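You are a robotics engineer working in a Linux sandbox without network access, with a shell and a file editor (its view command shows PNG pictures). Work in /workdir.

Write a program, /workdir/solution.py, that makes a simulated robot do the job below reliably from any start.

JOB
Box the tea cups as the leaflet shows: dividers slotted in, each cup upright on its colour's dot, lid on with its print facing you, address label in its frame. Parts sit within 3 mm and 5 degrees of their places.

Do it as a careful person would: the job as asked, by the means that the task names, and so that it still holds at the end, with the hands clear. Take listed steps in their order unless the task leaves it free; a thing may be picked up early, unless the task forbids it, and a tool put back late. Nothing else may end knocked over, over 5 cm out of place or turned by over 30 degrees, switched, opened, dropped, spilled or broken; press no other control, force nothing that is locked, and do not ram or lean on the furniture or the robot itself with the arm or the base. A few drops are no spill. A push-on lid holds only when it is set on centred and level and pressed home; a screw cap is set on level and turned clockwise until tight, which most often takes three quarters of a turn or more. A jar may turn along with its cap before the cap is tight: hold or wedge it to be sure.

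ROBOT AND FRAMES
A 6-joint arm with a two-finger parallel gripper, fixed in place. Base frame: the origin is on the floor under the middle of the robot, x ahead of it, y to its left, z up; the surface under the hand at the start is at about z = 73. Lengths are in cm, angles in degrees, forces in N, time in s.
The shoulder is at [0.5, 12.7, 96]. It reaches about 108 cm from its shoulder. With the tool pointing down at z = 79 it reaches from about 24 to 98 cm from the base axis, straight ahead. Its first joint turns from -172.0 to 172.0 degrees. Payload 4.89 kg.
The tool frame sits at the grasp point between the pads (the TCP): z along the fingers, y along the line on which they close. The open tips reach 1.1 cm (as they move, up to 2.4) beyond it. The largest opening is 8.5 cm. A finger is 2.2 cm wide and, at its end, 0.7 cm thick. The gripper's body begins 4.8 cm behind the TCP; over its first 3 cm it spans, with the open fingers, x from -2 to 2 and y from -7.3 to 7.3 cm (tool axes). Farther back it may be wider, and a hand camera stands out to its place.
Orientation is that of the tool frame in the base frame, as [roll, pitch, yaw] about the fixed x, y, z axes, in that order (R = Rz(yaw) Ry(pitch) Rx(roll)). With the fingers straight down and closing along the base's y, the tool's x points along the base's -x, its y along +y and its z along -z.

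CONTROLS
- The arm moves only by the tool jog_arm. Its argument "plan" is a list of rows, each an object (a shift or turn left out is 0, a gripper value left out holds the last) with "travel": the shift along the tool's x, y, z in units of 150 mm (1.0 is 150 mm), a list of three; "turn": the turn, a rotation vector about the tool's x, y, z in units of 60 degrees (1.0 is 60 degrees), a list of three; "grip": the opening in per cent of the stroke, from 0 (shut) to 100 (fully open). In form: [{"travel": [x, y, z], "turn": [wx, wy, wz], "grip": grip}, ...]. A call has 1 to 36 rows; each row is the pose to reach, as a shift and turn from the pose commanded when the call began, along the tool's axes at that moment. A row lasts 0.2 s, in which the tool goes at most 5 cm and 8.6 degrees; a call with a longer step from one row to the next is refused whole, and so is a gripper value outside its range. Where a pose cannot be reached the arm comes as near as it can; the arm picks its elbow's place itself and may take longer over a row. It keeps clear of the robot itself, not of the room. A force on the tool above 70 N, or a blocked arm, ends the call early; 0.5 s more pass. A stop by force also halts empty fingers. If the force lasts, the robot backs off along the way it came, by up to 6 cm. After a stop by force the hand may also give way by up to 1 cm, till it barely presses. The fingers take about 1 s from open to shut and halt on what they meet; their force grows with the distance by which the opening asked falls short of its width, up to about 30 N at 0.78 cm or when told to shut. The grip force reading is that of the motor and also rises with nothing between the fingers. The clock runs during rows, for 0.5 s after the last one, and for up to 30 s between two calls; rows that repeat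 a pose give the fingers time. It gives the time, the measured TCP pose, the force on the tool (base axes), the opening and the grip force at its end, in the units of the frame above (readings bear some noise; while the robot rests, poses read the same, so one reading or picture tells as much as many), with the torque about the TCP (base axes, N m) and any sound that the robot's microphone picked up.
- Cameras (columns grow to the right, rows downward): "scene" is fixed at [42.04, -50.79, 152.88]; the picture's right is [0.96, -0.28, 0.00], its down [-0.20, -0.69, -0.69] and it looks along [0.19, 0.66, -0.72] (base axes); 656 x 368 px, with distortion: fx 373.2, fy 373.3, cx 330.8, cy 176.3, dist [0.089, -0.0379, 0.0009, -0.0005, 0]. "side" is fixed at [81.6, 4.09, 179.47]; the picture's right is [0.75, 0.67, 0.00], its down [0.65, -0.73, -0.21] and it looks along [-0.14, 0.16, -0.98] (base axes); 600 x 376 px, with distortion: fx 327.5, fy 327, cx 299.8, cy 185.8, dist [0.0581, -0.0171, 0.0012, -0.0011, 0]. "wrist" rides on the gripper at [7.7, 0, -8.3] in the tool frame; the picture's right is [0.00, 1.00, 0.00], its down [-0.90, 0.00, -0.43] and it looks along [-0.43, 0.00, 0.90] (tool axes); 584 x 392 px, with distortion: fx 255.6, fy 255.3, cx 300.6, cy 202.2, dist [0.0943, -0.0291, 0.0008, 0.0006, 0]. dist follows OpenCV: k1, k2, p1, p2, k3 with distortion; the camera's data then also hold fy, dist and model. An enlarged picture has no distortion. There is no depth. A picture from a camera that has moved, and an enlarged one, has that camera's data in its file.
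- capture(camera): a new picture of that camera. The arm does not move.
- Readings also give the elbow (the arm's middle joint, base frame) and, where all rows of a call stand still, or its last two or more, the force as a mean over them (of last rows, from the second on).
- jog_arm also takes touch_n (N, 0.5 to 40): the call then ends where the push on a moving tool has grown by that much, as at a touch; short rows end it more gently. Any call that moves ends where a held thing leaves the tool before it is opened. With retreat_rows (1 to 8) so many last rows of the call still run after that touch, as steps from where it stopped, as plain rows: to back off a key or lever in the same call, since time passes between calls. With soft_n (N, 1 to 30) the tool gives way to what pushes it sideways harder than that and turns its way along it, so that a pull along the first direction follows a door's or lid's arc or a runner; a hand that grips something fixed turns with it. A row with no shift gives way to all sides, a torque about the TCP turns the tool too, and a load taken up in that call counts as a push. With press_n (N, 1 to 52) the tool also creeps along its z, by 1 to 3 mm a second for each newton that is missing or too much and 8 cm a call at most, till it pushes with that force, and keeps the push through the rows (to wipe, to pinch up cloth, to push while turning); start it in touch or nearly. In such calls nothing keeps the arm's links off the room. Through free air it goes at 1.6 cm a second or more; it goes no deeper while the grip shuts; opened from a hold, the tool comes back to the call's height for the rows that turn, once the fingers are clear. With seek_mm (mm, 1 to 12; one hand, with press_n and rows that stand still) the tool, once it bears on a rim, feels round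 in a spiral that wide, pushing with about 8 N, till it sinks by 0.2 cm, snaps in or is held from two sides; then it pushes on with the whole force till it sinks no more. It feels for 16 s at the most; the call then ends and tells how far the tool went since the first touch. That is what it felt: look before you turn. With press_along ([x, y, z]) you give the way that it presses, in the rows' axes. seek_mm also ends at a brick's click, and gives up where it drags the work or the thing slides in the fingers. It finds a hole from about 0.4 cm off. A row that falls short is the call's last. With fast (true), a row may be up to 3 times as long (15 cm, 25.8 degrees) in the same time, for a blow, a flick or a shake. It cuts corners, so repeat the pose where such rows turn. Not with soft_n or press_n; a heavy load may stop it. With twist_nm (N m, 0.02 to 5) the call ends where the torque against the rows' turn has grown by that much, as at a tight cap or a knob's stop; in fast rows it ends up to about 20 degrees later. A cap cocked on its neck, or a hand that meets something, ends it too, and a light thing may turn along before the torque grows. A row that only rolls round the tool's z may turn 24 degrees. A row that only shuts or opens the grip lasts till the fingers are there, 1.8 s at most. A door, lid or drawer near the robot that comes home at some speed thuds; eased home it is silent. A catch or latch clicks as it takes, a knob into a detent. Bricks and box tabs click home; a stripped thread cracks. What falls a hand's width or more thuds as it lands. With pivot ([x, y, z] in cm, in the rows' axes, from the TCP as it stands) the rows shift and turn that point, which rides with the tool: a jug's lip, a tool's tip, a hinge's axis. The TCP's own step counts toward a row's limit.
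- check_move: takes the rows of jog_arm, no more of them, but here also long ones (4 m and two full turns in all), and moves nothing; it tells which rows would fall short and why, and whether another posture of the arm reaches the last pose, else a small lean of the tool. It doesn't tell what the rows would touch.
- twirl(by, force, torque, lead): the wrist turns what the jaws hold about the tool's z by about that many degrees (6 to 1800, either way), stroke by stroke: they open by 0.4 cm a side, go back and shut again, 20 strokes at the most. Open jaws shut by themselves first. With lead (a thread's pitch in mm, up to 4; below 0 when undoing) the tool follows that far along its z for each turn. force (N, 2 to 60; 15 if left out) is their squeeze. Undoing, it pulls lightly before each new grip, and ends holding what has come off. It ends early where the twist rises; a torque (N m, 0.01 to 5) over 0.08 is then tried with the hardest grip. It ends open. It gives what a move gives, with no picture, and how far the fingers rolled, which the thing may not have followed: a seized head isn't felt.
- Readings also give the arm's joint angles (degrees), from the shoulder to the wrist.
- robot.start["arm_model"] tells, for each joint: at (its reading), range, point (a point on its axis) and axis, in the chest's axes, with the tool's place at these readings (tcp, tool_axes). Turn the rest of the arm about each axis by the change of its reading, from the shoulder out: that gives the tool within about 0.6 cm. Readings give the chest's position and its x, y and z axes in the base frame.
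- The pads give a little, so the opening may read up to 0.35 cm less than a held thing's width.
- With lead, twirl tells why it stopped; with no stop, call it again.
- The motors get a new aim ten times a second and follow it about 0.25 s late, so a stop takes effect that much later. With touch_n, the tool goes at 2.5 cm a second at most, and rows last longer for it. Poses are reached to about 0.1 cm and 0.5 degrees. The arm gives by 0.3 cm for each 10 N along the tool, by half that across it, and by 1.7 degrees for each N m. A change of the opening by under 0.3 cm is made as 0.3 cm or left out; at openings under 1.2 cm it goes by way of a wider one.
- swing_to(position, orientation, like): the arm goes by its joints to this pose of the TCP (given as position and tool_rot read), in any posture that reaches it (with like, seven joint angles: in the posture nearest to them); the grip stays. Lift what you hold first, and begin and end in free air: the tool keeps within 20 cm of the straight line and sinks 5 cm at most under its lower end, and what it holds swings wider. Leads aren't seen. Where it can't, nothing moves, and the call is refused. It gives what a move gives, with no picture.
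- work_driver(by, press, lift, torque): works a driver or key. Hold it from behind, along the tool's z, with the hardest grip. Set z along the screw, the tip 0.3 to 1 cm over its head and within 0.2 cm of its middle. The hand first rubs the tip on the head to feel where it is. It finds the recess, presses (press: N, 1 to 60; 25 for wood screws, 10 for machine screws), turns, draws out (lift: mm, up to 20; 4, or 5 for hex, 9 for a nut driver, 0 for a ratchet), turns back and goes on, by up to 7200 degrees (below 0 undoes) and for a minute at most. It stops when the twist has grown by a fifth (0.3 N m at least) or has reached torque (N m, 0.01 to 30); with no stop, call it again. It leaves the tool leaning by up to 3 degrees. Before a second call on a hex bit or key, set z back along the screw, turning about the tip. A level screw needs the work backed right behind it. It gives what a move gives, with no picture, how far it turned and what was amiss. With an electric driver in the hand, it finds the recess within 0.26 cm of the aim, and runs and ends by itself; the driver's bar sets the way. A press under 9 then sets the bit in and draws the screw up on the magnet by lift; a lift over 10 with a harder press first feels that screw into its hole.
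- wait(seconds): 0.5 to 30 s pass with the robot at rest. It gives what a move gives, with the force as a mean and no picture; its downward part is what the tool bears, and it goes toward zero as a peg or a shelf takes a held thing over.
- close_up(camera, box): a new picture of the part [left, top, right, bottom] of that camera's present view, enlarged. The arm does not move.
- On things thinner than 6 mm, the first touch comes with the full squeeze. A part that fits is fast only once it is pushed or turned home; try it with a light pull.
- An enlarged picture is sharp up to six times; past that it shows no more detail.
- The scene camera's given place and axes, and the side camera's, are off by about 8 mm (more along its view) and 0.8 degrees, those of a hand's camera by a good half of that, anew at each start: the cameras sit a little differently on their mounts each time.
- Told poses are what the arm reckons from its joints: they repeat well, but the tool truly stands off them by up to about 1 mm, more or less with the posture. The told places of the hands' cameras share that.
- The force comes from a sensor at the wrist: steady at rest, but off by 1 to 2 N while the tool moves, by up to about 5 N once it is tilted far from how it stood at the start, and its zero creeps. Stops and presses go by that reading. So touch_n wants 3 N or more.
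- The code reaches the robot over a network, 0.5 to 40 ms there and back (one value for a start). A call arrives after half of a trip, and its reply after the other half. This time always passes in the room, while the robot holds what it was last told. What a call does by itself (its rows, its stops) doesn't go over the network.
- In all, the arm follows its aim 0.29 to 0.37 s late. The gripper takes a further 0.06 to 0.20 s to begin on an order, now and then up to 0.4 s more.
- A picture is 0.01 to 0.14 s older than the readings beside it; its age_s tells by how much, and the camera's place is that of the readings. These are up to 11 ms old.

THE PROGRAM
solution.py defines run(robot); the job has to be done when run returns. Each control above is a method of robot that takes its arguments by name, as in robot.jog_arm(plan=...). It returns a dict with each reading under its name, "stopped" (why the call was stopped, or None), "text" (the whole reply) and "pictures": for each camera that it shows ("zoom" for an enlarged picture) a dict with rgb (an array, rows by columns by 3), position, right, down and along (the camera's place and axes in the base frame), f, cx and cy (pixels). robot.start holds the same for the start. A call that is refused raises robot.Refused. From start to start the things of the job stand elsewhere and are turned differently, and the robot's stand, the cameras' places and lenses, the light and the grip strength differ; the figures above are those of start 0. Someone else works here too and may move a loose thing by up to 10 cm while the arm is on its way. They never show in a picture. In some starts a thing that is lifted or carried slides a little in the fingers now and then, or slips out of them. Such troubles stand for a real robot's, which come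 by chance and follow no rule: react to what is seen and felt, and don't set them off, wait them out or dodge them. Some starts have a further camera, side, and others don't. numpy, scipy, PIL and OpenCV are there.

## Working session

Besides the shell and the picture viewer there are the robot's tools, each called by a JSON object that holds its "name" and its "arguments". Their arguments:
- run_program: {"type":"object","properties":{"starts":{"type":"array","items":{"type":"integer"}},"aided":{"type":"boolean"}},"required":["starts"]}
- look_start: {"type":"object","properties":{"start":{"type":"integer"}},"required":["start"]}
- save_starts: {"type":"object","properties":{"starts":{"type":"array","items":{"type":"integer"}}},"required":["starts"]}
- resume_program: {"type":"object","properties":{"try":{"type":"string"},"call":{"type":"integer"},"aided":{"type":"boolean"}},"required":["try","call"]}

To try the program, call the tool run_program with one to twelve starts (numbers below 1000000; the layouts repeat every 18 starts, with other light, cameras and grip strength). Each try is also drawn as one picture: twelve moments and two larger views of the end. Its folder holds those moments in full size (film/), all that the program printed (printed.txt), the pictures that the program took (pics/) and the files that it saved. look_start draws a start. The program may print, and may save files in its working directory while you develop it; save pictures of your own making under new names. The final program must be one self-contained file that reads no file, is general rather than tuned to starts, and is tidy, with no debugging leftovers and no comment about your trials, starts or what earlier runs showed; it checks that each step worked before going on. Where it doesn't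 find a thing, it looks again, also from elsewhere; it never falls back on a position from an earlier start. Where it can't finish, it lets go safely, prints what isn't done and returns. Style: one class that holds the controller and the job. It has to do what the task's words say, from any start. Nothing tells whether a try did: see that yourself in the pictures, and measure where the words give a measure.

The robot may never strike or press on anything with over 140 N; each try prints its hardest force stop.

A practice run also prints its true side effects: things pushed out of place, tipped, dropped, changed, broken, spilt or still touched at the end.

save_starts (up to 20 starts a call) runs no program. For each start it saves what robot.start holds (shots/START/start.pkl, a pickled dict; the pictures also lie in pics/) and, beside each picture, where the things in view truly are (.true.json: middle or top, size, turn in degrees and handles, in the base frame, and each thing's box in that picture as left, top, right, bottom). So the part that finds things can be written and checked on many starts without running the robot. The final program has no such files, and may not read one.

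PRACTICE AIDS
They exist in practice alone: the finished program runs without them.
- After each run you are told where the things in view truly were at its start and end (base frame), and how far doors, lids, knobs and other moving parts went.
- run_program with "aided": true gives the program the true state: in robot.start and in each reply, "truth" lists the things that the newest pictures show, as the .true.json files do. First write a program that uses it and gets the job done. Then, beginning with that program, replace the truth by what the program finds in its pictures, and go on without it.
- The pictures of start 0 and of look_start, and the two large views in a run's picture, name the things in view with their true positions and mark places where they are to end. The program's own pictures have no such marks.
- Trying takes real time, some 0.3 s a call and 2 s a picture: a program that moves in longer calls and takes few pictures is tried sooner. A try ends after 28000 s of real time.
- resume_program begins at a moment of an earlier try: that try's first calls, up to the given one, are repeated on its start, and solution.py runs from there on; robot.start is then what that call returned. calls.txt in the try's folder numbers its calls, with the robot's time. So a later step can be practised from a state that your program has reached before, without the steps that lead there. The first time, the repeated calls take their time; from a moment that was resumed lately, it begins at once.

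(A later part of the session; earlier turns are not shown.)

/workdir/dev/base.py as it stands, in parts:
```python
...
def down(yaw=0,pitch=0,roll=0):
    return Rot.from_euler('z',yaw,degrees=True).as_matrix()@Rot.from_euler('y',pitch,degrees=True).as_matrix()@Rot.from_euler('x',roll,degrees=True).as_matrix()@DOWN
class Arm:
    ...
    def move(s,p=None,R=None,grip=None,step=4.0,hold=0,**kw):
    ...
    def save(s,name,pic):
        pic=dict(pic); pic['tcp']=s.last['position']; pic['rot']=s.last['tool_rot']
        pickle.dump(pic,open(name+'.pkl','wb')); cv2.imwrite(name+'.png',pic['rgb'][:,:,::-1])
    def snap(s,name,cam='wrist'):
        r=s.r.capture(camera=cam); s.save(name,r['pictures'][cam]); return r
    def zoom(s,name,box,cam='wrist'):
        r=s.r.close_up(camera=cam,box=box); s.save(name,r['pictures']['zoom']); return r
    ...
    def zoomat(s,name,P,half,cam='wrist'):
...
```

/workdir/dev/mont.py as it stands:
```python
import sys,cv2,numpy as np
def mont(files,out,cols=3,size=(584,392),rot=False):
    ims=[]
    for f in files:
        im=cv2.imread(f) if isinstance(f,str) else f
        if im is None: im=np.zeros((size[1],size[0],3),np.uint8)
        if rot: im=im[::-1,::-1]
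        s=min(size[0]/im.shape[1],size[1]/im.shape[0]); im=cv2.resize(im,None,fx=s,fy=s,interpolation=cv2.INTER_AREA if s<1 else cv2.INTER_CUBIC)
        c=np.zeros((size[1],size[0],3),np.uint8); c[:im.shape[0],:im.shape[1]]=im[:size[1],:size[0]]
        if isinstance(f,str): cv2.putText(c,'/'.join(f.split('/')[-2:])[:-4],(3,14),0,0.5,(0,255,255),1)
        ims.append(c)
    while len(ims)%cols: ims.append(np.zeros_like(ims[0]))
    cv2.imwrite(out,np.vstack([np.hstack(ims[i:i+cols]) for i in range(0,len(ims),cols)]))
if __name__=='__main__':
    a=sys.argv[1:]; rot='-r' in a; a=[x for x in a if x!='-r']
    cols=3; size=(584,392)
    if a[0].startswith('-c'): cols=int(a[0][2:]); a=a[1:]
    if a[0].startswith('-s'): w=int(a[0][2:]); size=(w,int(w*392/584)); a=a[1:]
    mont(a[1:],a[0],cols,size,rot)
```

View /workdir/v/a.png

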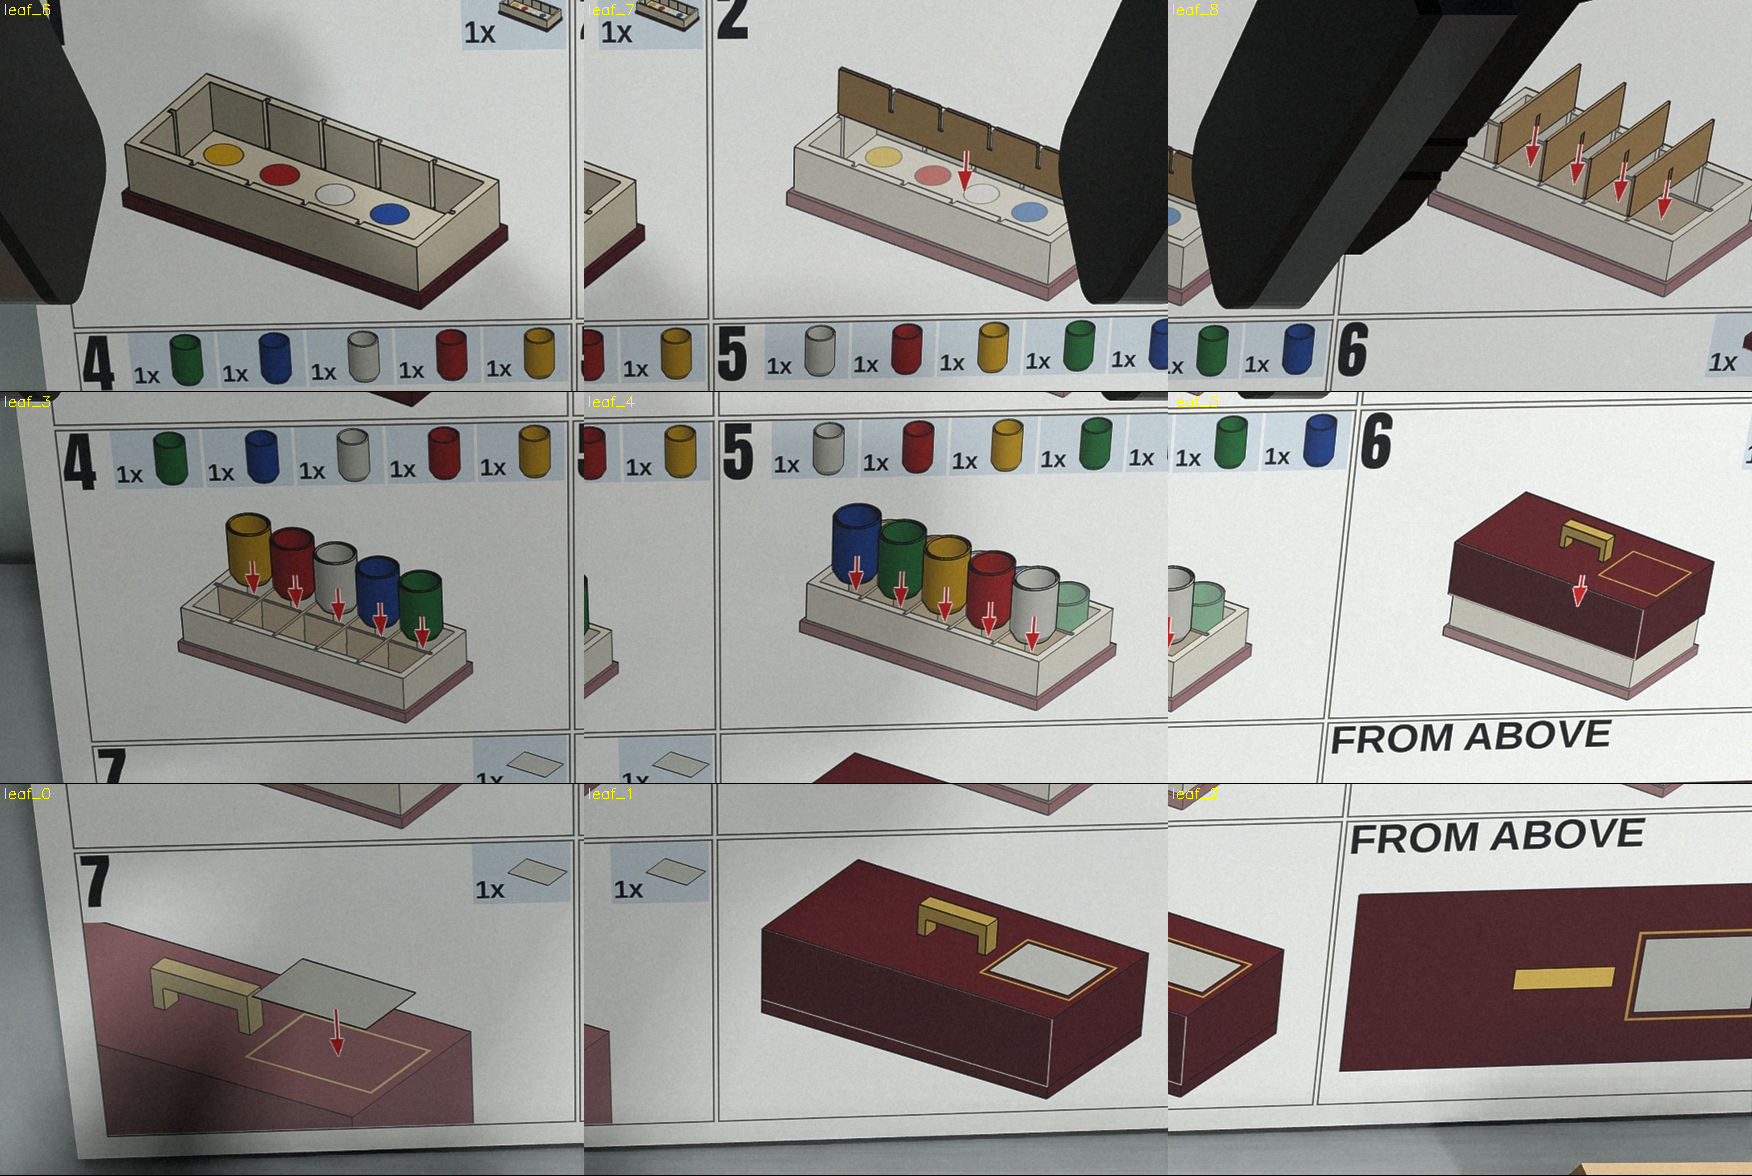

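View /workdir/v/b.png

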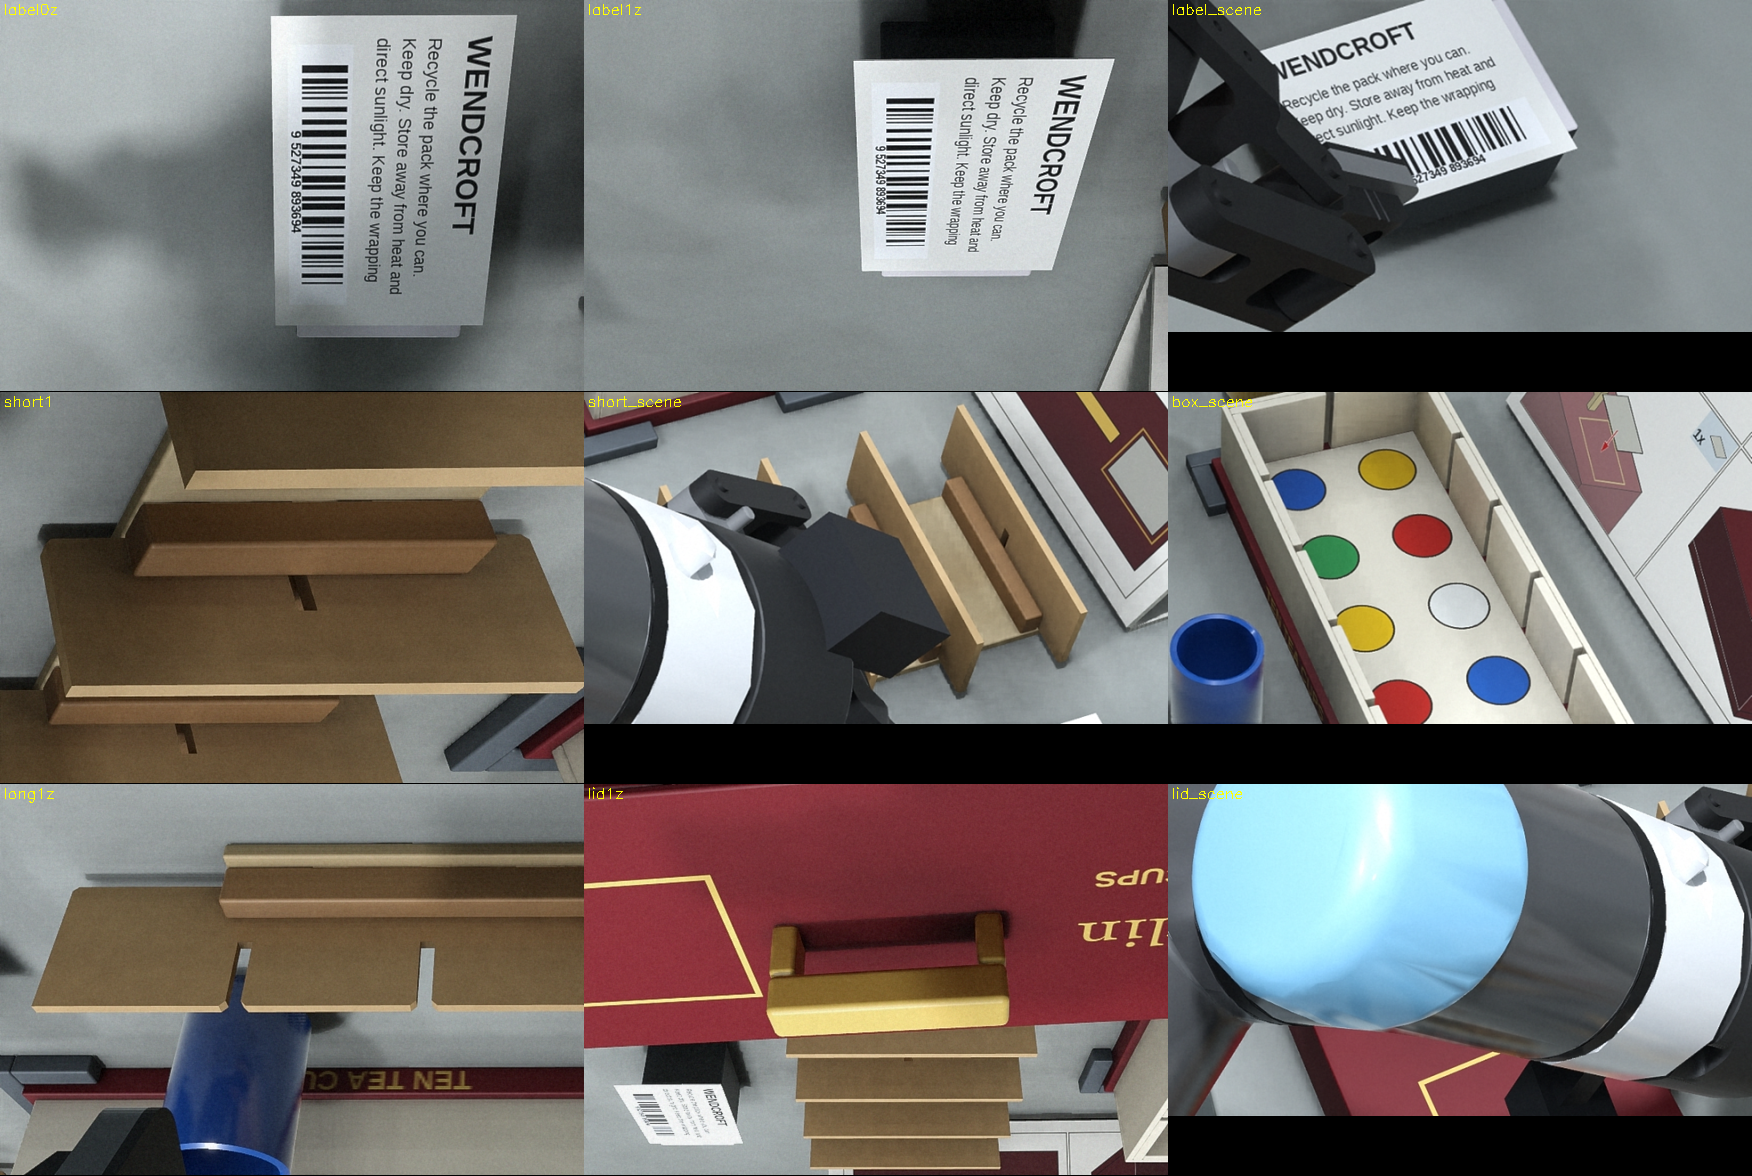

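```bash
cd /workdir; cat dev/base.py > solution.py; cat >> solution.py <<'EOF'
def run(robot):
    a=Arm(robot)
    a.move([60,13,105],down())
    B=np.array([74.,13,74])
    k=0
    def view(T,yaw,pitch,dist,name,roll=0):
        R=down(0)
        R=down(yaw,pitch,roll)
        al=R@np.array([-.429,0,.903]); c=np.array(T)-al*dist
        p=c-R@np.array([7.7,0,-8.3])
        a.move(p,R,hold=2); a.snap(name)
    for yaw,pitch,dist in [(0,0,30),(0,20,30),(45,0,32),(90,0,32),(90,20,34),(135,20,36),(45,20,30),(-45,0,32),(-90,0,32),(-90,20,34),(-135,20,36),(-45,20,30),(0,-15,34),(0,0,42),(0,20,24)]:
        view(B,yaw,pitch,dist,f'box{k}')
        if k in (0,3,8,14):
            for j,P in enumerate([[74,1,77.5],[74,25,77.5],[79,13,77.5],[69,13,77.5]]):
                a.zoomat(f'box{k}z{j}',P,6.5)
        k+=1
    L=[76,-25,76]
    a.move([70,-10,100],down())
    for k,(yaw,pitch,dist) in enumerate([(0,20,22),(0,-25,28),(60,0,24),(90,-10,28),(-60,0,24),(-90,-20,28)]):
        view(L,yaw,pitch,dist,f'lab{k}'); a.zoomat(f'lab{k}z',L,7)
    a.move([60,-15,100],down())
    L=[55,-13,80]
    for k,(yaw,pitch,dist) in enumerate([(0,20,28),(0,-15,30),(60,0,30),(-60,0,30)]):
        view(L,yaw,pitch,dist,f'lid{k}'); a.zoomat(f'lid{k}z',L,7); a.zoomat(f'lid{k}y',[54,-21,80],7)
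    a.move([60,13,100],down(),grip=0,hold=6)
    a.snap('shut'); a.zoom('shutz',[230,200,370,300])
    a.zoomat('shut_scene',[60,13,101],8,'scene')
EOF
```

```text
(no output)
```

{"name": "run_program", "arguments": {"starts": [0]}}

```text
start 0: the program ran to its end; ended at 76 s after 87 calls; force stops 0; side effects: none; picture: runs/004_start0/film.png
truly, at the start (base frame, cm): long divider middle [55.0, 18.0, 75.5], turned -90.0 degrees; short divider middle [67.5, -12.0, 75.5], turned -90.0 degrees; short divider middle [72.0, -12.0, 75.5], turned -90.0 degrees; short divider middle [76.5, -12.0, 75.5], turned -90.0 degrees; short divider middle [81.0, -12.0, 75.5], turned -90.0 degrees; blue tea cup middle [61.6, 8.8, 76.1], turned 17.0 degrees; green tea cup middle [62.6, 32.5, 76.1], turned -168.0 degrees; yellow tea cup middle [60.2, 24.6, 76.1], turned 45.0 degrees; red tea cup middle [54.4, 36.4, 76.1], turned -79.0 degrees; white tea cup middle [67.7, 50.1, 76.1], turned 64.0 degrees; yellow tea cup middle [71.0, 30.6, 76.1], turned 104.0 degrees; red tea cup middle [48.1, 27.6, 76.1], turned -131.0 degrees; white tea cup middle [88.9, 45.8, 76.1], turned -142.0 degrees; blue tea cup middle [59.2, 45.9, 76.1], turned 154.0 degrees; green tea cup middle [80.8, 34.0, 76.1], turned -167.0 degrees; gift box lid middle [55.2, -13.0, 77.8], turned -84.0 degrees
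truly, at the end (base frame, cm): long divider middle [55.0, 18.0, 75.5], turned -90.0 degrees; short divider middle [67.5, -12.0, 75.5], turned -90.0 degrees; short divider middle [72.0, -12.0, 75.5], turned -90.0 degrees; short divider middle [76.5, -12.0, 75.5], turned -90.0 degrees; short divider middle [81.0, -12.0, 75.5], turned -90.0 degrees; blue tea cup middle [61.6, 8.8, 76.1], turned 17.0 degrees; green tea cup middle [62.6, 32.5, 76.1], turned -168.0 degrees; yellow tea cup middle [60.2, 24.6, 76.1], turned 45.0 degrees; red tea cup middle [54.4, 36.4, 76.1], turned -79.0 degrees; white tea cup middle [67.7, 50.1, 76.1], turned 64.0 degrees; yellow tea cup middle [71.0, 30.6, 76.1], turned 104.0 degrees; red tea cup middle [48.1, 27.6, 76.1], turned -131.0 degrees; white tea cup middle [88.9, 45.8, 76.1], turned -142.0 degrees; blue tea cup middle [59.2, 45.9, 76.1], turned 154.0 degrees; green tea cup middle [80.8, 34.0, 76.1], turned -167.0 degrees; gift box lid middle [55.2, -13.0, 77.8], turned -84.0 degrees
2, -1.3] 8.51 0.0 None []
move [73.29 13.71 99.4 ] -> [73.31, 13.65, 99.45] [179.8, -20.0, -45.1] [1.3, -0.9, -1.6] 8.51 0.1 None []
move [75.11 14.11 93.43] -> [75.11, 14.03, 93.45] [179.9, -20.2, -134.8] [-0.6, 0.2, -1.3] 8.51 0.1 None []
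move [69.74 17.26 94.6 ] -> [69.73, 17.25, 94.59] [-180.0, -0.2, 134.8] [1.6, 0.3, -0.3] 8.51 0.0 None []
move [74.   19.03 94.6 ] -> [74.03, 19.0, 94.62] [-180.0, 0.0, 89.8] [0.4, -0.4, -0.2] 8.51 0.0 None []
move [74.   11.81 97.41] -> [73.96, 11.83, 97.47] [179.9, -19.8, 89.9] [1.9, -0.4, 0.0] 8.51 0.1 None []
move [73.29 12.29 99.4 ] -> [73.29, 12.26, 99.45] [179.8, -20.1, 44.9] [2.1, -1.1, -0.4] 8.51 0.0 None []
move [75.11 11.89 93.43] -> [75.04, 11.82, 93.44] [179.8, -20.0, 134.8] [0.0, -0.1, 0.2] 8.51 0.1 None []
move [61.55 13.   93.86] -> [61.53, 13.0, 93.87] [-179.9, 15.0, 179.7] [1.7, -0.5, -0.7] 8.51 0.0 None []
move [ 63.68  13.   103.63] -> [63.65, 12.96, 103.71] [-180.0, 0.0, 179.8] [1.5, 0.8, -0.5] 8.51 0.3 None []
move [76.13 13.   87.45] -> [76.06, 12.92, 87.46] [-179.8, -19.8, 179.8] [-1.0, 0.4, -1.4] 8.51 0.1 None []
move [ 70. -10. 100.] -> [69.93, -10.06, 100.03] [179.9, -0.1, 179.9] [0.7, 0.5, -0.1] 8.51 0.1 None []
move [ 78.32 -25.    87.46] -> [78.25, -25.06, 87.48] [-180.0, -19.9, 179.8] [-0.5, 0.6, -0.2] 8.51 0.1 None []
move [ 64.91 -25.    89.57] -> [64.85, -25.01, 89.61] [-180.0, 24.9, 179.9] [2.1, -1.4, -0.5] 8.51 0.1 None []
move [ 74.7  -27.25  89.37] -> [74.66, -27.25, 89.37] [179.8, 0.1, -120.2] [0.7, 0.5, -0.7] 8.51 0.1 None []
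move [ 76.   -32.2   91.98] -> [75.93, -32.25, 91.99] [-179.7, 10.0, -90.0] [1.0, 0.1, 0.1] 8.51 0.0 None []
move [ 74.7  -22.75  89.37] -> [74.69, -22.77, 89.38] [-180.0, 0.1, 120.0] [0.9, -0.1, -0.2] 8.51 0.0 None []
move [ 76.   -15.14  90.48] -> [75.92, -15.16, 90.54] [179.9, 20.1, 90.2] [-0.2, -0.6, -2.4] 8.51 0.0 None []
move [ 60. -15. 100.] -> [59.96, -14.99, 100.05] [180.0, 0.3, -179.8] [1.4, -0.3, -1.1] 8.51 0.0 None []
move [ 56.76 -13.    97.43] -> [56.7, -13.01, 97.5] [180.0, -19.8, -179.9] [-0.6, 0.5, -0.8] 8.51 0.1 None []
move [ 45.14 -13.    96.81] -> [45.12, -12.98, 96.86] [-179.9, 15.1, -179.9] [2.5, -0.4, -0.3] 8.51 0.0 None []
move [ 52.42 -17.48  98.79] -> [52.4, -17.51, 98.8] [179.8, -0.2, -120.1] [0.2, 1.0, -1.2] 8.51 0.0 None []
move [52.42 -8.52 98.79] -> [52.42, -8.55, 98.83] [179.9, -0.1, 119.9] [1.3, -0.3, -0.3] 8.51 0.0 None []
move [ 60.  13. 100.] -> [59.97, 12.95, 100.02] [180.0, -0.1, 179.8] [0.8, 0.3, -0.1] 0.0 23.8 None []
```

```bash
cd /workdir/runs/004_start0; python3 ../../dev/mont.py -c4 -s440 /workdir/v/a.png box{0,1,2,3,4,5,6,7,8,9,10,11,12,13,14}.png shut.png; python3 ../../dev/mont.py /workdir/v/b.png lab{0,1,2,3,4,5}z.png box14z0.png box14z2.png shutz.png; cat pics/*_wrist.json | tail -c 400
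```

```text
": 255.6, "cx": 300.6, "cy": 202.2, "fy": 255.3, "dist": [0.0943, -0.0291, 0.0008, 0.0006, 0], "model": "radial", "age_s": 0.038}{"position": [52.32, 12.97, 108.39], "right": [0.0027, 1.0, 0.0028], "down": [0.9037, -0.0037, 0.4281], "along": [0.4281, 0.0013, -0.9037], "f": 255.6, "cx": 300.6, "cy": 202.2, "fy": 255.3, "dist": [0.0943, -0.0291, 0.0008, 0.0006, 0], "model": "radial", "age_s": 0.037}
```

View /workdir/v/a.png

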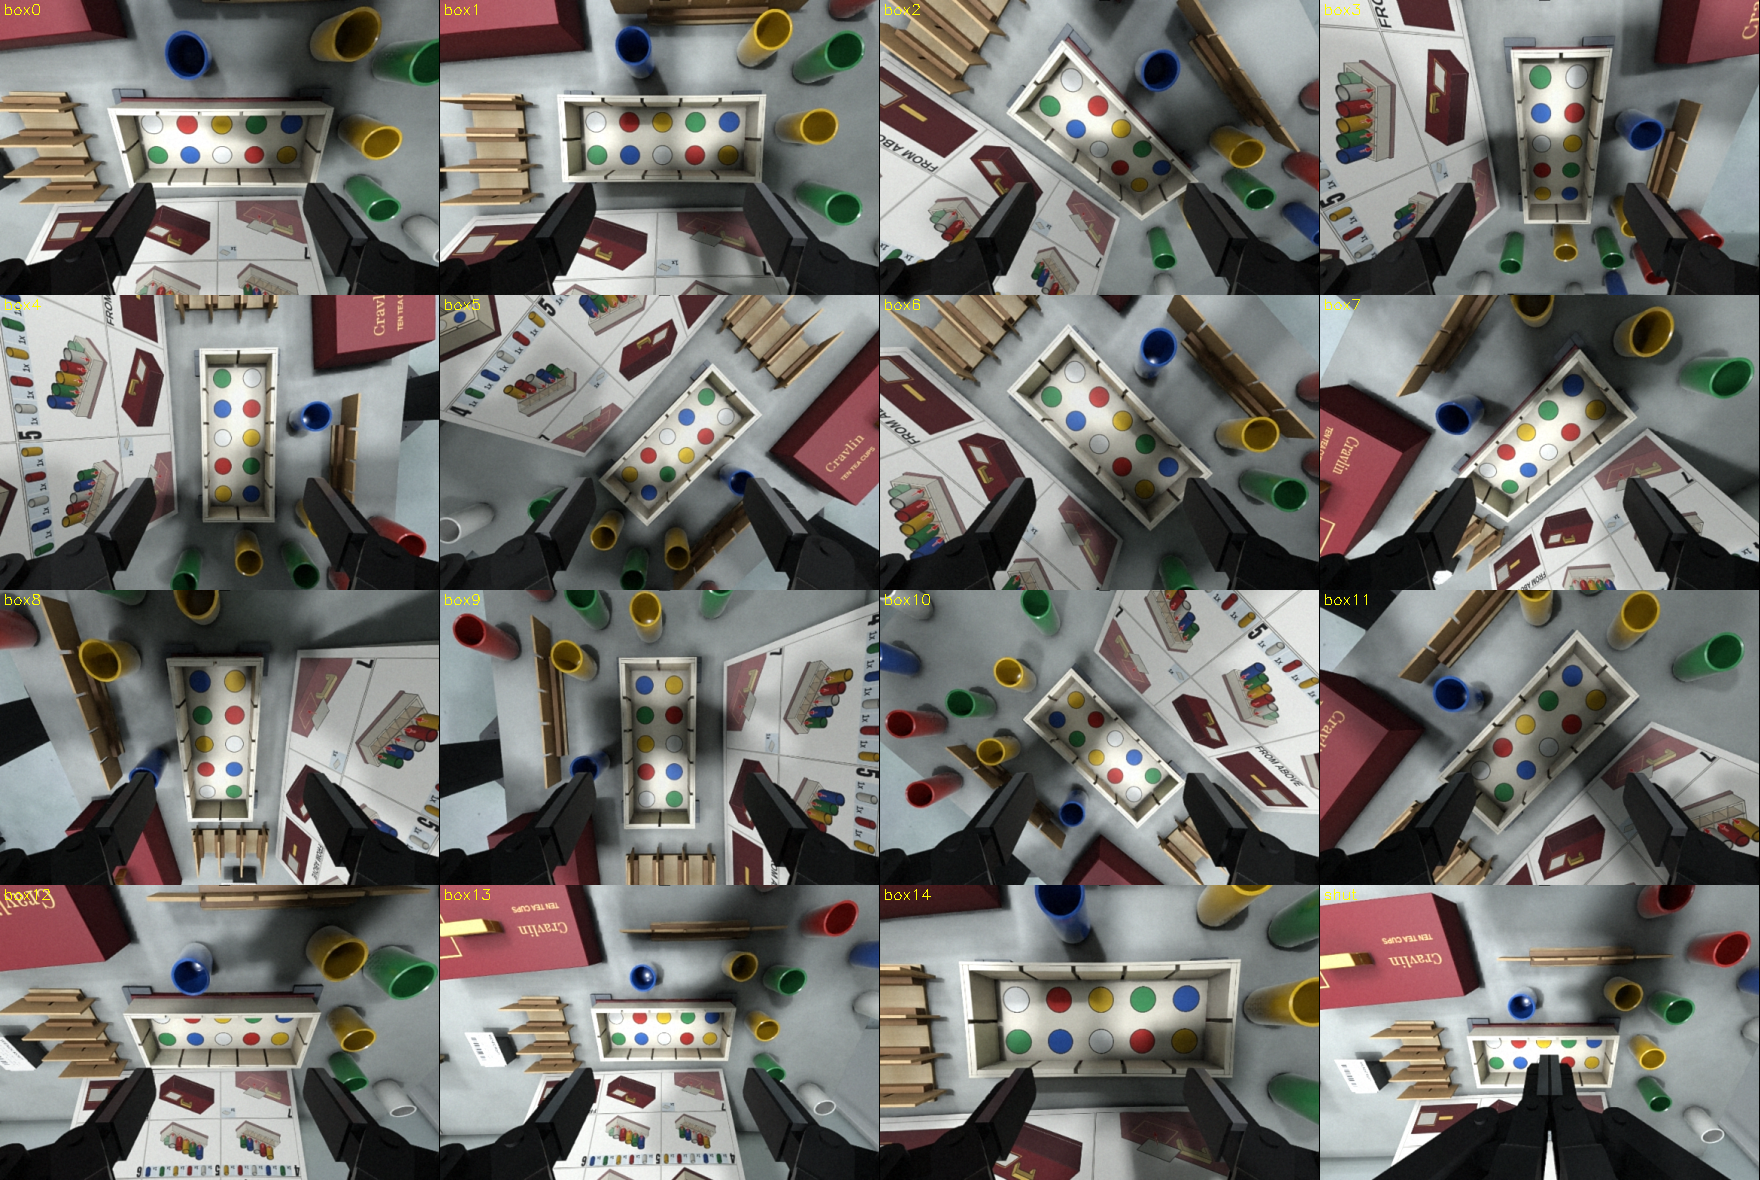

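View /workdir/v/b.png

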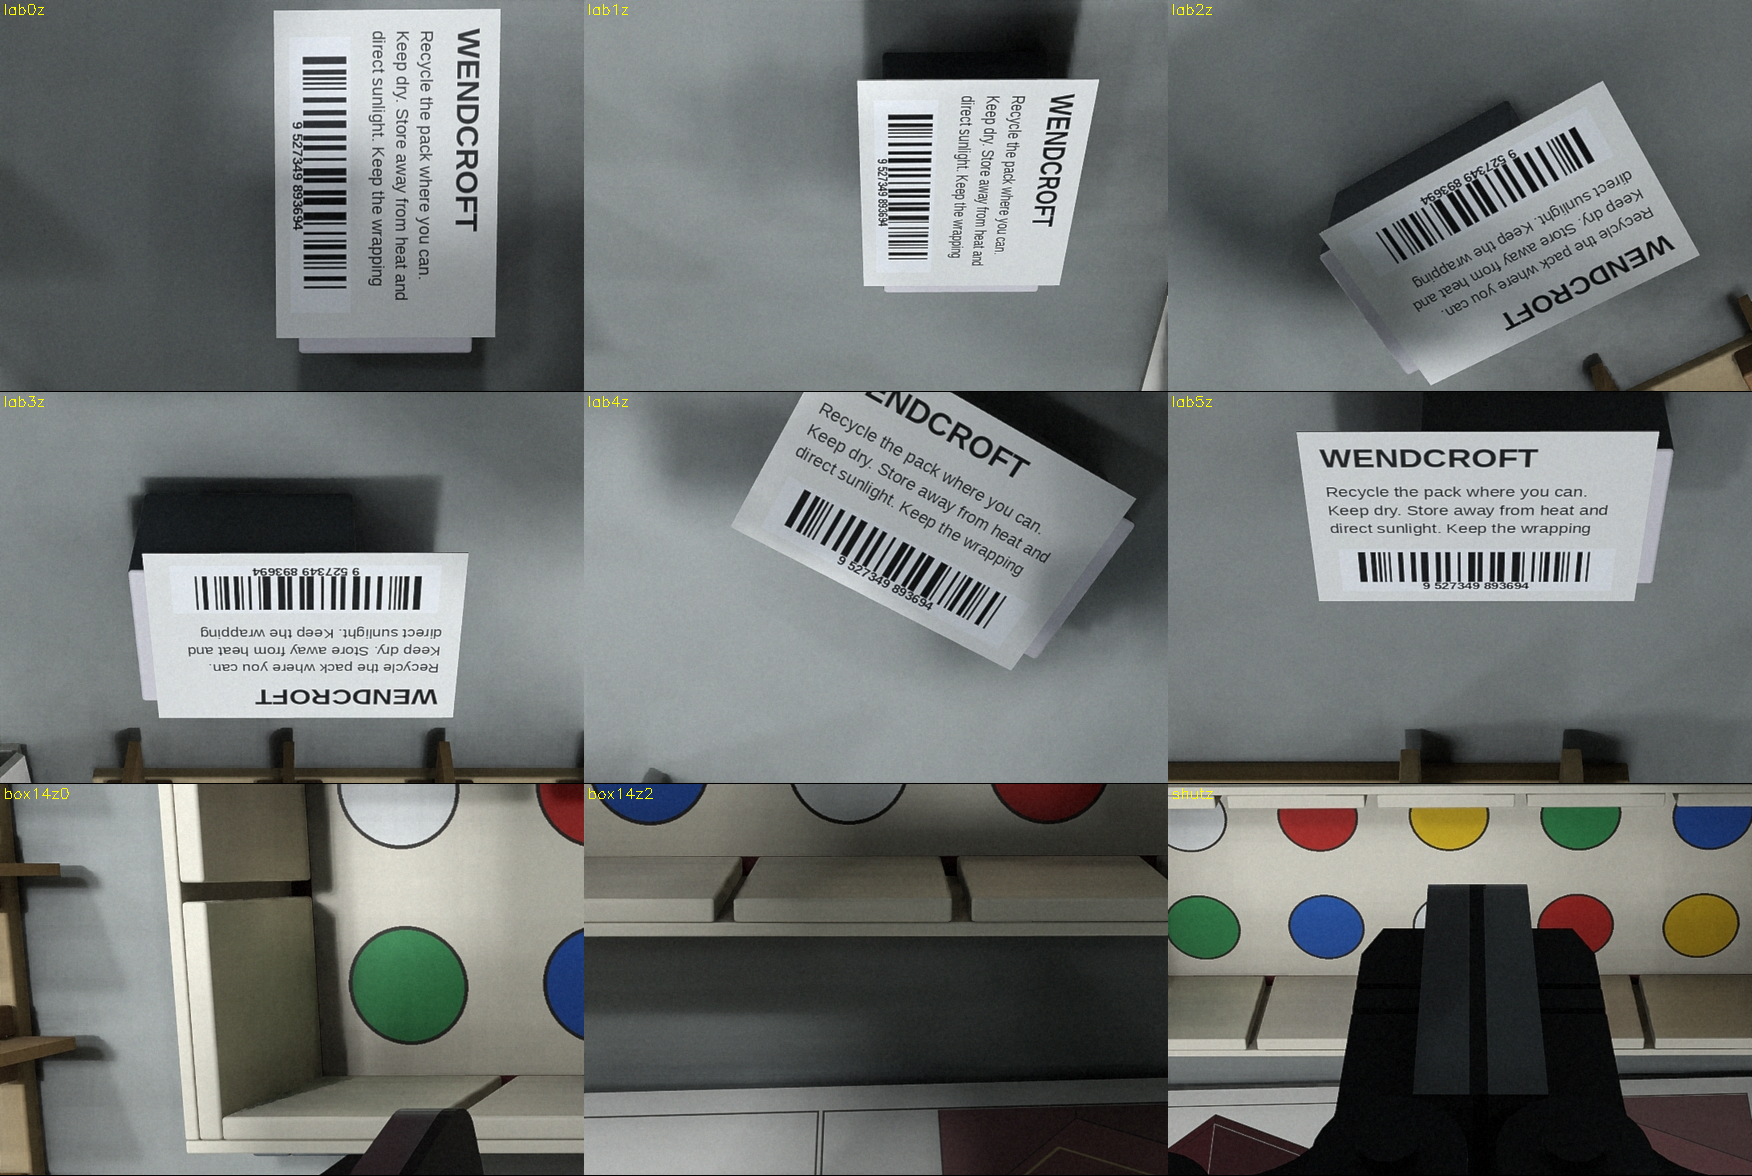

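```bash
cd /workdir; cat > dev/cam.py <<'EOF'
import numpy as np, cv2, pickle
from scipy.spatial.transform import Rotation as Rot
from scipy.optimize import least_squares
from scipy import ndimage as ndi
class View:
    def __init__(s,pic,fix=np.zeros(6)):
        s.pic=pic; s.rgb=pic['rgb']
        A=np.array([pic['right'],pic['down'],pic['along']],float).T
        u,_,v=np.linalg.svd(A); s.A0=u@v; s.c0=np.array(pic['position'],float)
        s.K=np.array([pic['f'],pic.get('fy',pic['f']),pic['cx'],pic['cy']],float)
        s.D=np.array(pic.get('dist',np.zeros(5)),float); s.set(fix)
    def set(s,fix):
        s.c=s.c0+s.A0@fix[:3]; s.A=s.A0@Rot.from_rotvec(fix[3:6]).as_matrix(); return s
    def project(s,P):
        q=(np.asarray(P,float)-s.c)@s.A; x=q[...,0]/q[...,2]; y=q[...,1]/q[...,2]
        k1,k2,p1,p2,k3=s.D; r=x*x+y*y; k=1+r*(k1+r*(k2+r*k3))
        return np.stack([s.K[0]*(x*k+2*p1*x*y+p2*(r+2*x*x))+s.K[2], s.K[1]*(y*k+p1*(r+2*y*y)+2*p2*x*y)+s.K[3]],-1)
    def ray(s,uv):
        uv=np.asarray(uv,float); K=np.array([[s.K[0],0,s.K[2]],[0,s.K[1],s.K[3]],[0,0,1]])
        n=cv2.undistortPointsIter(uv.reshape(-1,1,2),K,s.D,None,None,(3,30,1e-9)).reshape(uv.shape)
        return np.concatenate([n,np.ones(n.shape[:-1]+(1,))],-1)@s.A.T
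    def onplane(s,uv,z):
        r=s.ray(uv); return s.c+r*((z-s.c[2])/r[...,2])[...,None]
    def ortho(s,x0,x1,y0,y1,z,res):
        X,Y=np.meshgrid(np.arange(x0,x1,res),np.arange(y0,y1,res),indexing='ij')
        uv=s.project(np.stack([X,Y,np.full_like(X,z)],-1)).astype(np.float32)
        return cv2.remap(s.rgb,uv[...,0],uv[...,1],cv2.INTER_CUBIC)
def load(f,fix=np.zeros(6)): return View(pickle.load(open(f,'rb')),fix)
def tri(views,uvs):
    A=np.zeros((3,3)); b=np.zeros(3)
    for v,uv in zip(views,uvs):
        r=v.ray(np.array(uv,float)); r/=np.linalg.norm(r); M=np.eye(3)-np.outer(r,r); A+=M; b+=M@v.c
    P=np.linalg.solve(A,b); return P,[np.round(v.project(P)-uv,1).tolist() for v,uv in zip(views,uvs)]
EOF
cat > dev/ba.py <<'EOF'
import sys; sys.path.insert(0,'/workdir/dev')
from cam import *
d='/workdir/runs/004_start0/'
V=[load(d+f'box{k}.pkl') for k in range(15)]
def ring(v,P,r=1.55):
    for it in range(4):
        a=np.arange(48)*np.pi/24; u=np.stack([np.cos(a),np.sin(a),0*a],1); rr=np.linspace(r-(0.6 if it<2 else .3),r+(0.6 if it<2 else .3),41)
        uv=v.project(P+u[:,None]*rr[None,:,None]).astype(np.float32)
        g=cv2.remap(v.rgb.astype(np.float32),uv[...,0],uv[...,1],cv2.INTER_CUBIC).max(2)
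        i=np.argmin(ndi.gaussian_filter1d(g,1.5,axis=1),1); pts=P+u*rr[i][:,None]
        f=least_squares(lambda p:np.hypot(pts[:,0]-p[0],pts[:,1]-p[1])-p[2],[P[0],P[1],r],loss='cauchy',f_scale=.03)
        P=np.array([f.x[0],f.x[1],P[2]]); r=f.x[2] if it>0 else r
    return P,r,np.mean(abs(f.fun)<.05)
o=V[14].ortho(66,82,-2,28,73.8,.03); cv2.imwrite('/workdir/v/a.png',o[...,::-1])
for k in (14,1,4):
    o=V[k].ortho(68,81,0,26,73.8,.05); hsv=cv2.cvtColor(o,cv2.COLOR_RGB2HSV)
    n,l,st,c=cv2.connectedComponentsWithStats((hsv[...,1]>110).astype(np.uint8))
    print(k,[(round(68+c[i][1]*.05,2),round(c[i][0]*.05,2),round((st[i,4]/np.pi)**.5*.05,2)) for i in range(1,n) if 1500<st[i,4]<4000])
EOF
python3 dev/ba.py
```

```text
14 [(np.float64(69.37), np.float64(7.16), np.float64(1.51)), (np.float64(69.36), np.float64(12.28), np.float64(1.52)), (np.float64(69.32), np.float64(17.46), np.float64(1.39)), (np.float64(69.33), np.float64(22.64), np.float64(1.49)), (np.float64(74.49), np.float64(17.47), np.float64(1.53)), (np.float64(74.47), np.float64(22.65), np.float64(1.57)), (np.float64(74.5), np.float64(7.18), np.float64(1.5)), (np.float64(74.54), np.float64(2.1), np.float64(1.37))]
1 [(np.float64(69.37), np.float64(7.27), np.float64(1.49)), (np.float64(69.37), np.float64(12.33), np.float64(1.52)), (np.float64(69.33), np.float64(17.45), np.float64(1.35)), (np.float64(69.33), np.float64(22.58), np.float64(1.46)), (np.float64(74.44), np.float64(22.6), np.float64(1.55)), (np.float64(74.46), np.float64(7.28), np.float64(1.46)), (np.float64(74.45), np.float64(17.46), np.float64(1.49)), (np.float64(74.51), np.float64(2.26), np.float64(1.26))]
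4 [(np.float64(69.63), np.float64(11.49), np.float64(1.5)), (np.float64(69.6), np.float64(21.62), np.float64(1.47)), (np.float64(69.65), np.float64(6.4), np.float64(1.42)), (np.float64(69.6), np.float64(16.54), np.float64(1.43)), (np.float64(74.7), np.float64(16.56), np.float64(1.47)), (np.float64(74.68), np.float64(21.65), np.float64(1.53)), (np.float64(74.74), np.float64(6.42), np.float64(1.41))]
```

```bash
cd /workdir; python3 - <<'EOF'
import re
s=open('dev/ba.py').read()
s=s[:s.index("o=V[14].ortho")]
s+='''
dots=np.array([[72+i*2.5,12+j*5.0,74.2] for i in (-1,1) for j in range(-2,3)]); fix=np.array([0,-0.,0,0,0,0])
def pack(x): return x[:6],x[6:].reshape(10,3)
# first guess from saturated blobs
obs=[]
for k,v in enumerate(V):
    o=v.ortho(67,77,-1,25,74.2,.05); hsv=cv2.cvtColor(o,cv2.COLOR_RGB2HSV)
    n,l,st,c=cv2.connectedComponentsWithStats((hsv[...,1]>110).astype(np.uint8))
    for i in range(1,n):
        if 2200<st[i,4]<3400:
            P=np.array([67+c[i][1]*.05,-1+c[i][0]*.05,74.2]); j=np.argmin(np.linalg.norm(dots-P,axis=1))
            if np.linalg.norm(dots[j]-P)<1.3: obs.append((k,j,v.project(P)))
for it in range(3):
    def res(x):
        f,D=pack(x)
        for v in V: v.set(f)
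        return np.concatenate([V[k].project(D[j])-uv for k,j,uv in obs]+[(D-dots).ravel()*1e-2])
    r=least_squares(res,np.r_[fix,dots.ravel()],loss='soft_l1',f_scale=.5); fix,D=pack(r.x); res(r.x)
    print(len(obs),np.sqrt(np.mean(r.fun**2)),fix[:3].round(3),np.degrees(fix[3:]).round(3)); 
    if it==0: D=dots+np.median(D-dots,0)
    dots=D
    if it==2: break
    obs=[];rs=[]
    for k,v in enumerate(V):
        for j in range(10):
            P,rad,q=ring(v,dots[j])
            if q>.8 and np.linalg.norm(P-dots[j])<.4: obs.append((k,j,v.project(P))); rs.append(rad)
    print('radius',np.median(rs))
print(dots.round(3))
for k in range(15):
    e=np.array([V[k].onplane(uv,dots[j,2])-dots[j] for kk,j,uv in obs if kk==k])
    if len(e): print(k,len(e),e.mean(0).round(3),e.std(0).round(3))
np.save('/workdir/dev/fix0.npy',fix)
'''
open('dev/ba.py','w').write(s)
EOF
python3 dev/ba.py
```

```text
99 0.1410285358341377 [-0.06   0.427  0.677] [-0.345 -0.389  0.013]
radius 1.4124904379174705
137 0.08378182185355852 [-0.049  0.433  0.642] [-0.342 -0.414  0.206]
radius 1.4155532439807599
139 0.08389755655592411 [-0.05   0.435  0.64 ] [-0.337 -0.412  0.179]
[[70.059  2.31  74.272]
 [70.061  7.219 74.287]
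 [70.064 12.131 74.313]
 [70.065 17.035 74.332]
 [70.066 21.959 74.353]
 [74.99   2.304 74.269]
 [74.991  7.218 74.286]
 [74.993 12.128 74.315]
 [74.997 17.037 74.318]
 [74.995 21.961 74.347]]
0 9 [-0.004  0.003  0.   ] [0.006 0.002 0.   ]
1 10 [ 0.005 -0.007  0.   ] [0.003 0.003 0.   ]
2 10 [0.011 0.004 0.   ] [0.004 0.005 0.   ]
3 10 [-0.01  -0.001  0.   ] [0.008 0.003 0.   ]
4 10 [-0.002 -0.01   0.   ] [0.003 0.004 0.   ]
5 10 [0.019 0.016 0.   ] [0.003 0.006 0.   ]
6 10 [-0.01   0.015  0.   ] [0.003 0.004 0.   ]
7 10 [-0.02  0.01  0.  ] [0.002 0.004 0.   ]
8 10 [ 0.006 -0.001  0.   ] [0.005 0.01  0.   ]
9 10 [-0.005 -0.019  0.   ] [0.005 0.006 0.   ]
10 10 [ 0.007 -0.003  0.   ] [0.004 0.007 0.   ]
11 10 [0.002 0.013 0.   ] [0.003 0.004 0.   ]
12 5 [ 0.016 -0.006  0.   ] [0.003 0.003 0.   ]
13 5 [-0.003  0.001  0.   ] [0.004 0.005 0.   ]
14 10 [-0.    -0.008  0.   ] [0.002 0.003 0.   ]
```

```bash
cd /workdir; cat > dev/meas.py <<'EOF'
import sys; sys.path.insert(0,'/workdir/dev')
from cam import *
from mont import mont
d='/workdir/runs/004_start0/'; fix=np.load('/workdir/dev/fix0.npy')
def sweep(views,axis,ts,u0,u1,z0,z1,res=.01):
    U,Z=np.meshgrid(np.arange(u0,u1,res),np.arange(z1,z0,-res)); tot=0
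    for v in views:
        acc=0;ok=1
        for t in ts:
            P=np.stack([U,np.full_like(U,t),Z] if axis=='y' else [np.full_like(U,t),U,Z],-1)
            uv=v.project(P).astype(np.float32)
            acc=acc+cv2.remap(np.sqrt(v.rgb.astype(np.float32)),uv[...,0],uv[...,1],cv2.INTER_CUBIC,borderMode=cv2.BORDER_REPLICATE)
        g=np.sqrt((ndi.gaussian_filter(acc,(1,1,0),order=(0,1,0))**2+ndi.gaussian_filter(acc,(1,1,0),order=(1,0,0))**2).sum(2))
        tot=tot+np.sqrt(g/g.max())
    im=(255*(tot/tot.max())**2).astype(np.uint8); im=cv2.cvtColor(im,cv2.COLOR_GRAY2BGR)
    for u in np.arange(np.ceil(u0*2)/2,u1,.5): cv2.putText(im,f'|{u}',(int((u-u0)/res)-2,12),0,.35,(0,255,255),1)
    for z in np.arange(np.ceil(z0*2)/2,z1,.5): cv2.putText(im,f'-{z}',(0,int((z1-z)/res)+4),0,.35,(0,255,255),1)
    pk=(ndi.maximum_filter(tot,15)==tot); I=np.argwhere(pk); I=sorted(I,key=lambda i:-tot[tuple(i)])[:6]
    print([(round(float(U[tuple(i)]),2),round(float(Z[tuple(i)]),2),round(float(tot[tuple(i)]),2)) for i in I])
    return im
if __name__=='__main__':
    V=[load(d+f'box{k}.pkl',fix) for k in range(15)]
    a=sweep(V,'y',[9,9.5,10,11,12,13,14,15.5],65,70,72.5,79.5)
    b=sweep(V,'y',[9,9.5,10,11,12,13,14,15.5],75.5,80.5,72.5,79.5)
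    c=sweep(V,'x',[69,70,71,74,75,76],-3,2,72.5,79.5)
    e=sweep(V,'x',[69,70,71,74,75,76],22,27,72.5,79.5)
    cv2.imwrite('/workdir/v/a.png',np.hstack([a,b,c,e]))
    L=[load(d+f'lab{k}z.pkl',fix) for k in range(6)]
    a=sweep(L,'y',np.arange(-24,-21,.5),72,77,72.5,79.5)
    b=sweep(L,'y',np.arange(-24,-21,.5),77,82,72.5,79.5)
    c=sweep(L,'x',np.arange(75,79,.5),-27.5,-22.5,72.5,79.5)
    e=sweep(L,'x',np.arange(75,79,.5),-23,-18,72.5,79.5)
    cv2.imwrite('/workdir/v/b.png',np.hstack([a,b,c,e]))
EOF
python3 dev/meas.py
```

```text
[(66.96, 78.28, 14.33), (67.15, 79.04, 11.55), (67.09, 78.77, 11.28), (66.74, 77.39, 11.03), (66.84, 77.78, 10.44), (67.76, 78.32, 9.73)]
[(78.1, 78.24, 13.89), (78.22, 77.55, 10.4), (77.3, 78.26, 9.72), (78.43, 75.93, 8.54), (78.42, 76.18, 8.54), (78.36, 77.05, 8.51)]
[(0.02, 78.22, 14.04), (-0.79, 78.24, 10.88), (0.63, 74.37, 10.15), (0.65, 79.47, 8.5), (0.04, 74.38, 8.02), (0.28, 73.53, 7.96)]
[(25.03, 78.36, 13.54), (24.21, 78.36, 10.06), (23.12, 74.34, 8.71), (25.16, 77.71, 8.64), (25.57, 77.22, 8.29), (25.37, 77.25, 8.24)]
[(73.84, 75.11, 3.93), (74.61, 74.35, 3.91), (74.08, 78.26, 3.89), (74.97, 74.0, 3.78), (76.04, 74.7, 3.76), (76.03, 74.8, 3.7)]
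[(77.68, 74.74, 3.98), (78.47, 72.88, 3.76), (77.3, 75.0, 3.59), (78.72, 74.81, 3.55), (78.74, 74.72, 3.55), (77.57, 78.35, 3.54)]
[(-25.6, 76.69, 4.12), (-24.56, 75.15, 3.28), (-22.96, 73.58, 3.17), (-23.2, 76.71, 3.11), (-24.95, 74.96, 3.1), (-23.41, 76.72, 3.05)]
[(-20.59, 76.71, 4.12), (-22.29, 76.63, 3.59), (-22.35, 76.72, 3.44), (-21.86, 74.99, 3.34), (-22.14, 76.73, 3.28), (-22.96, 73.58, 3.26)]
```

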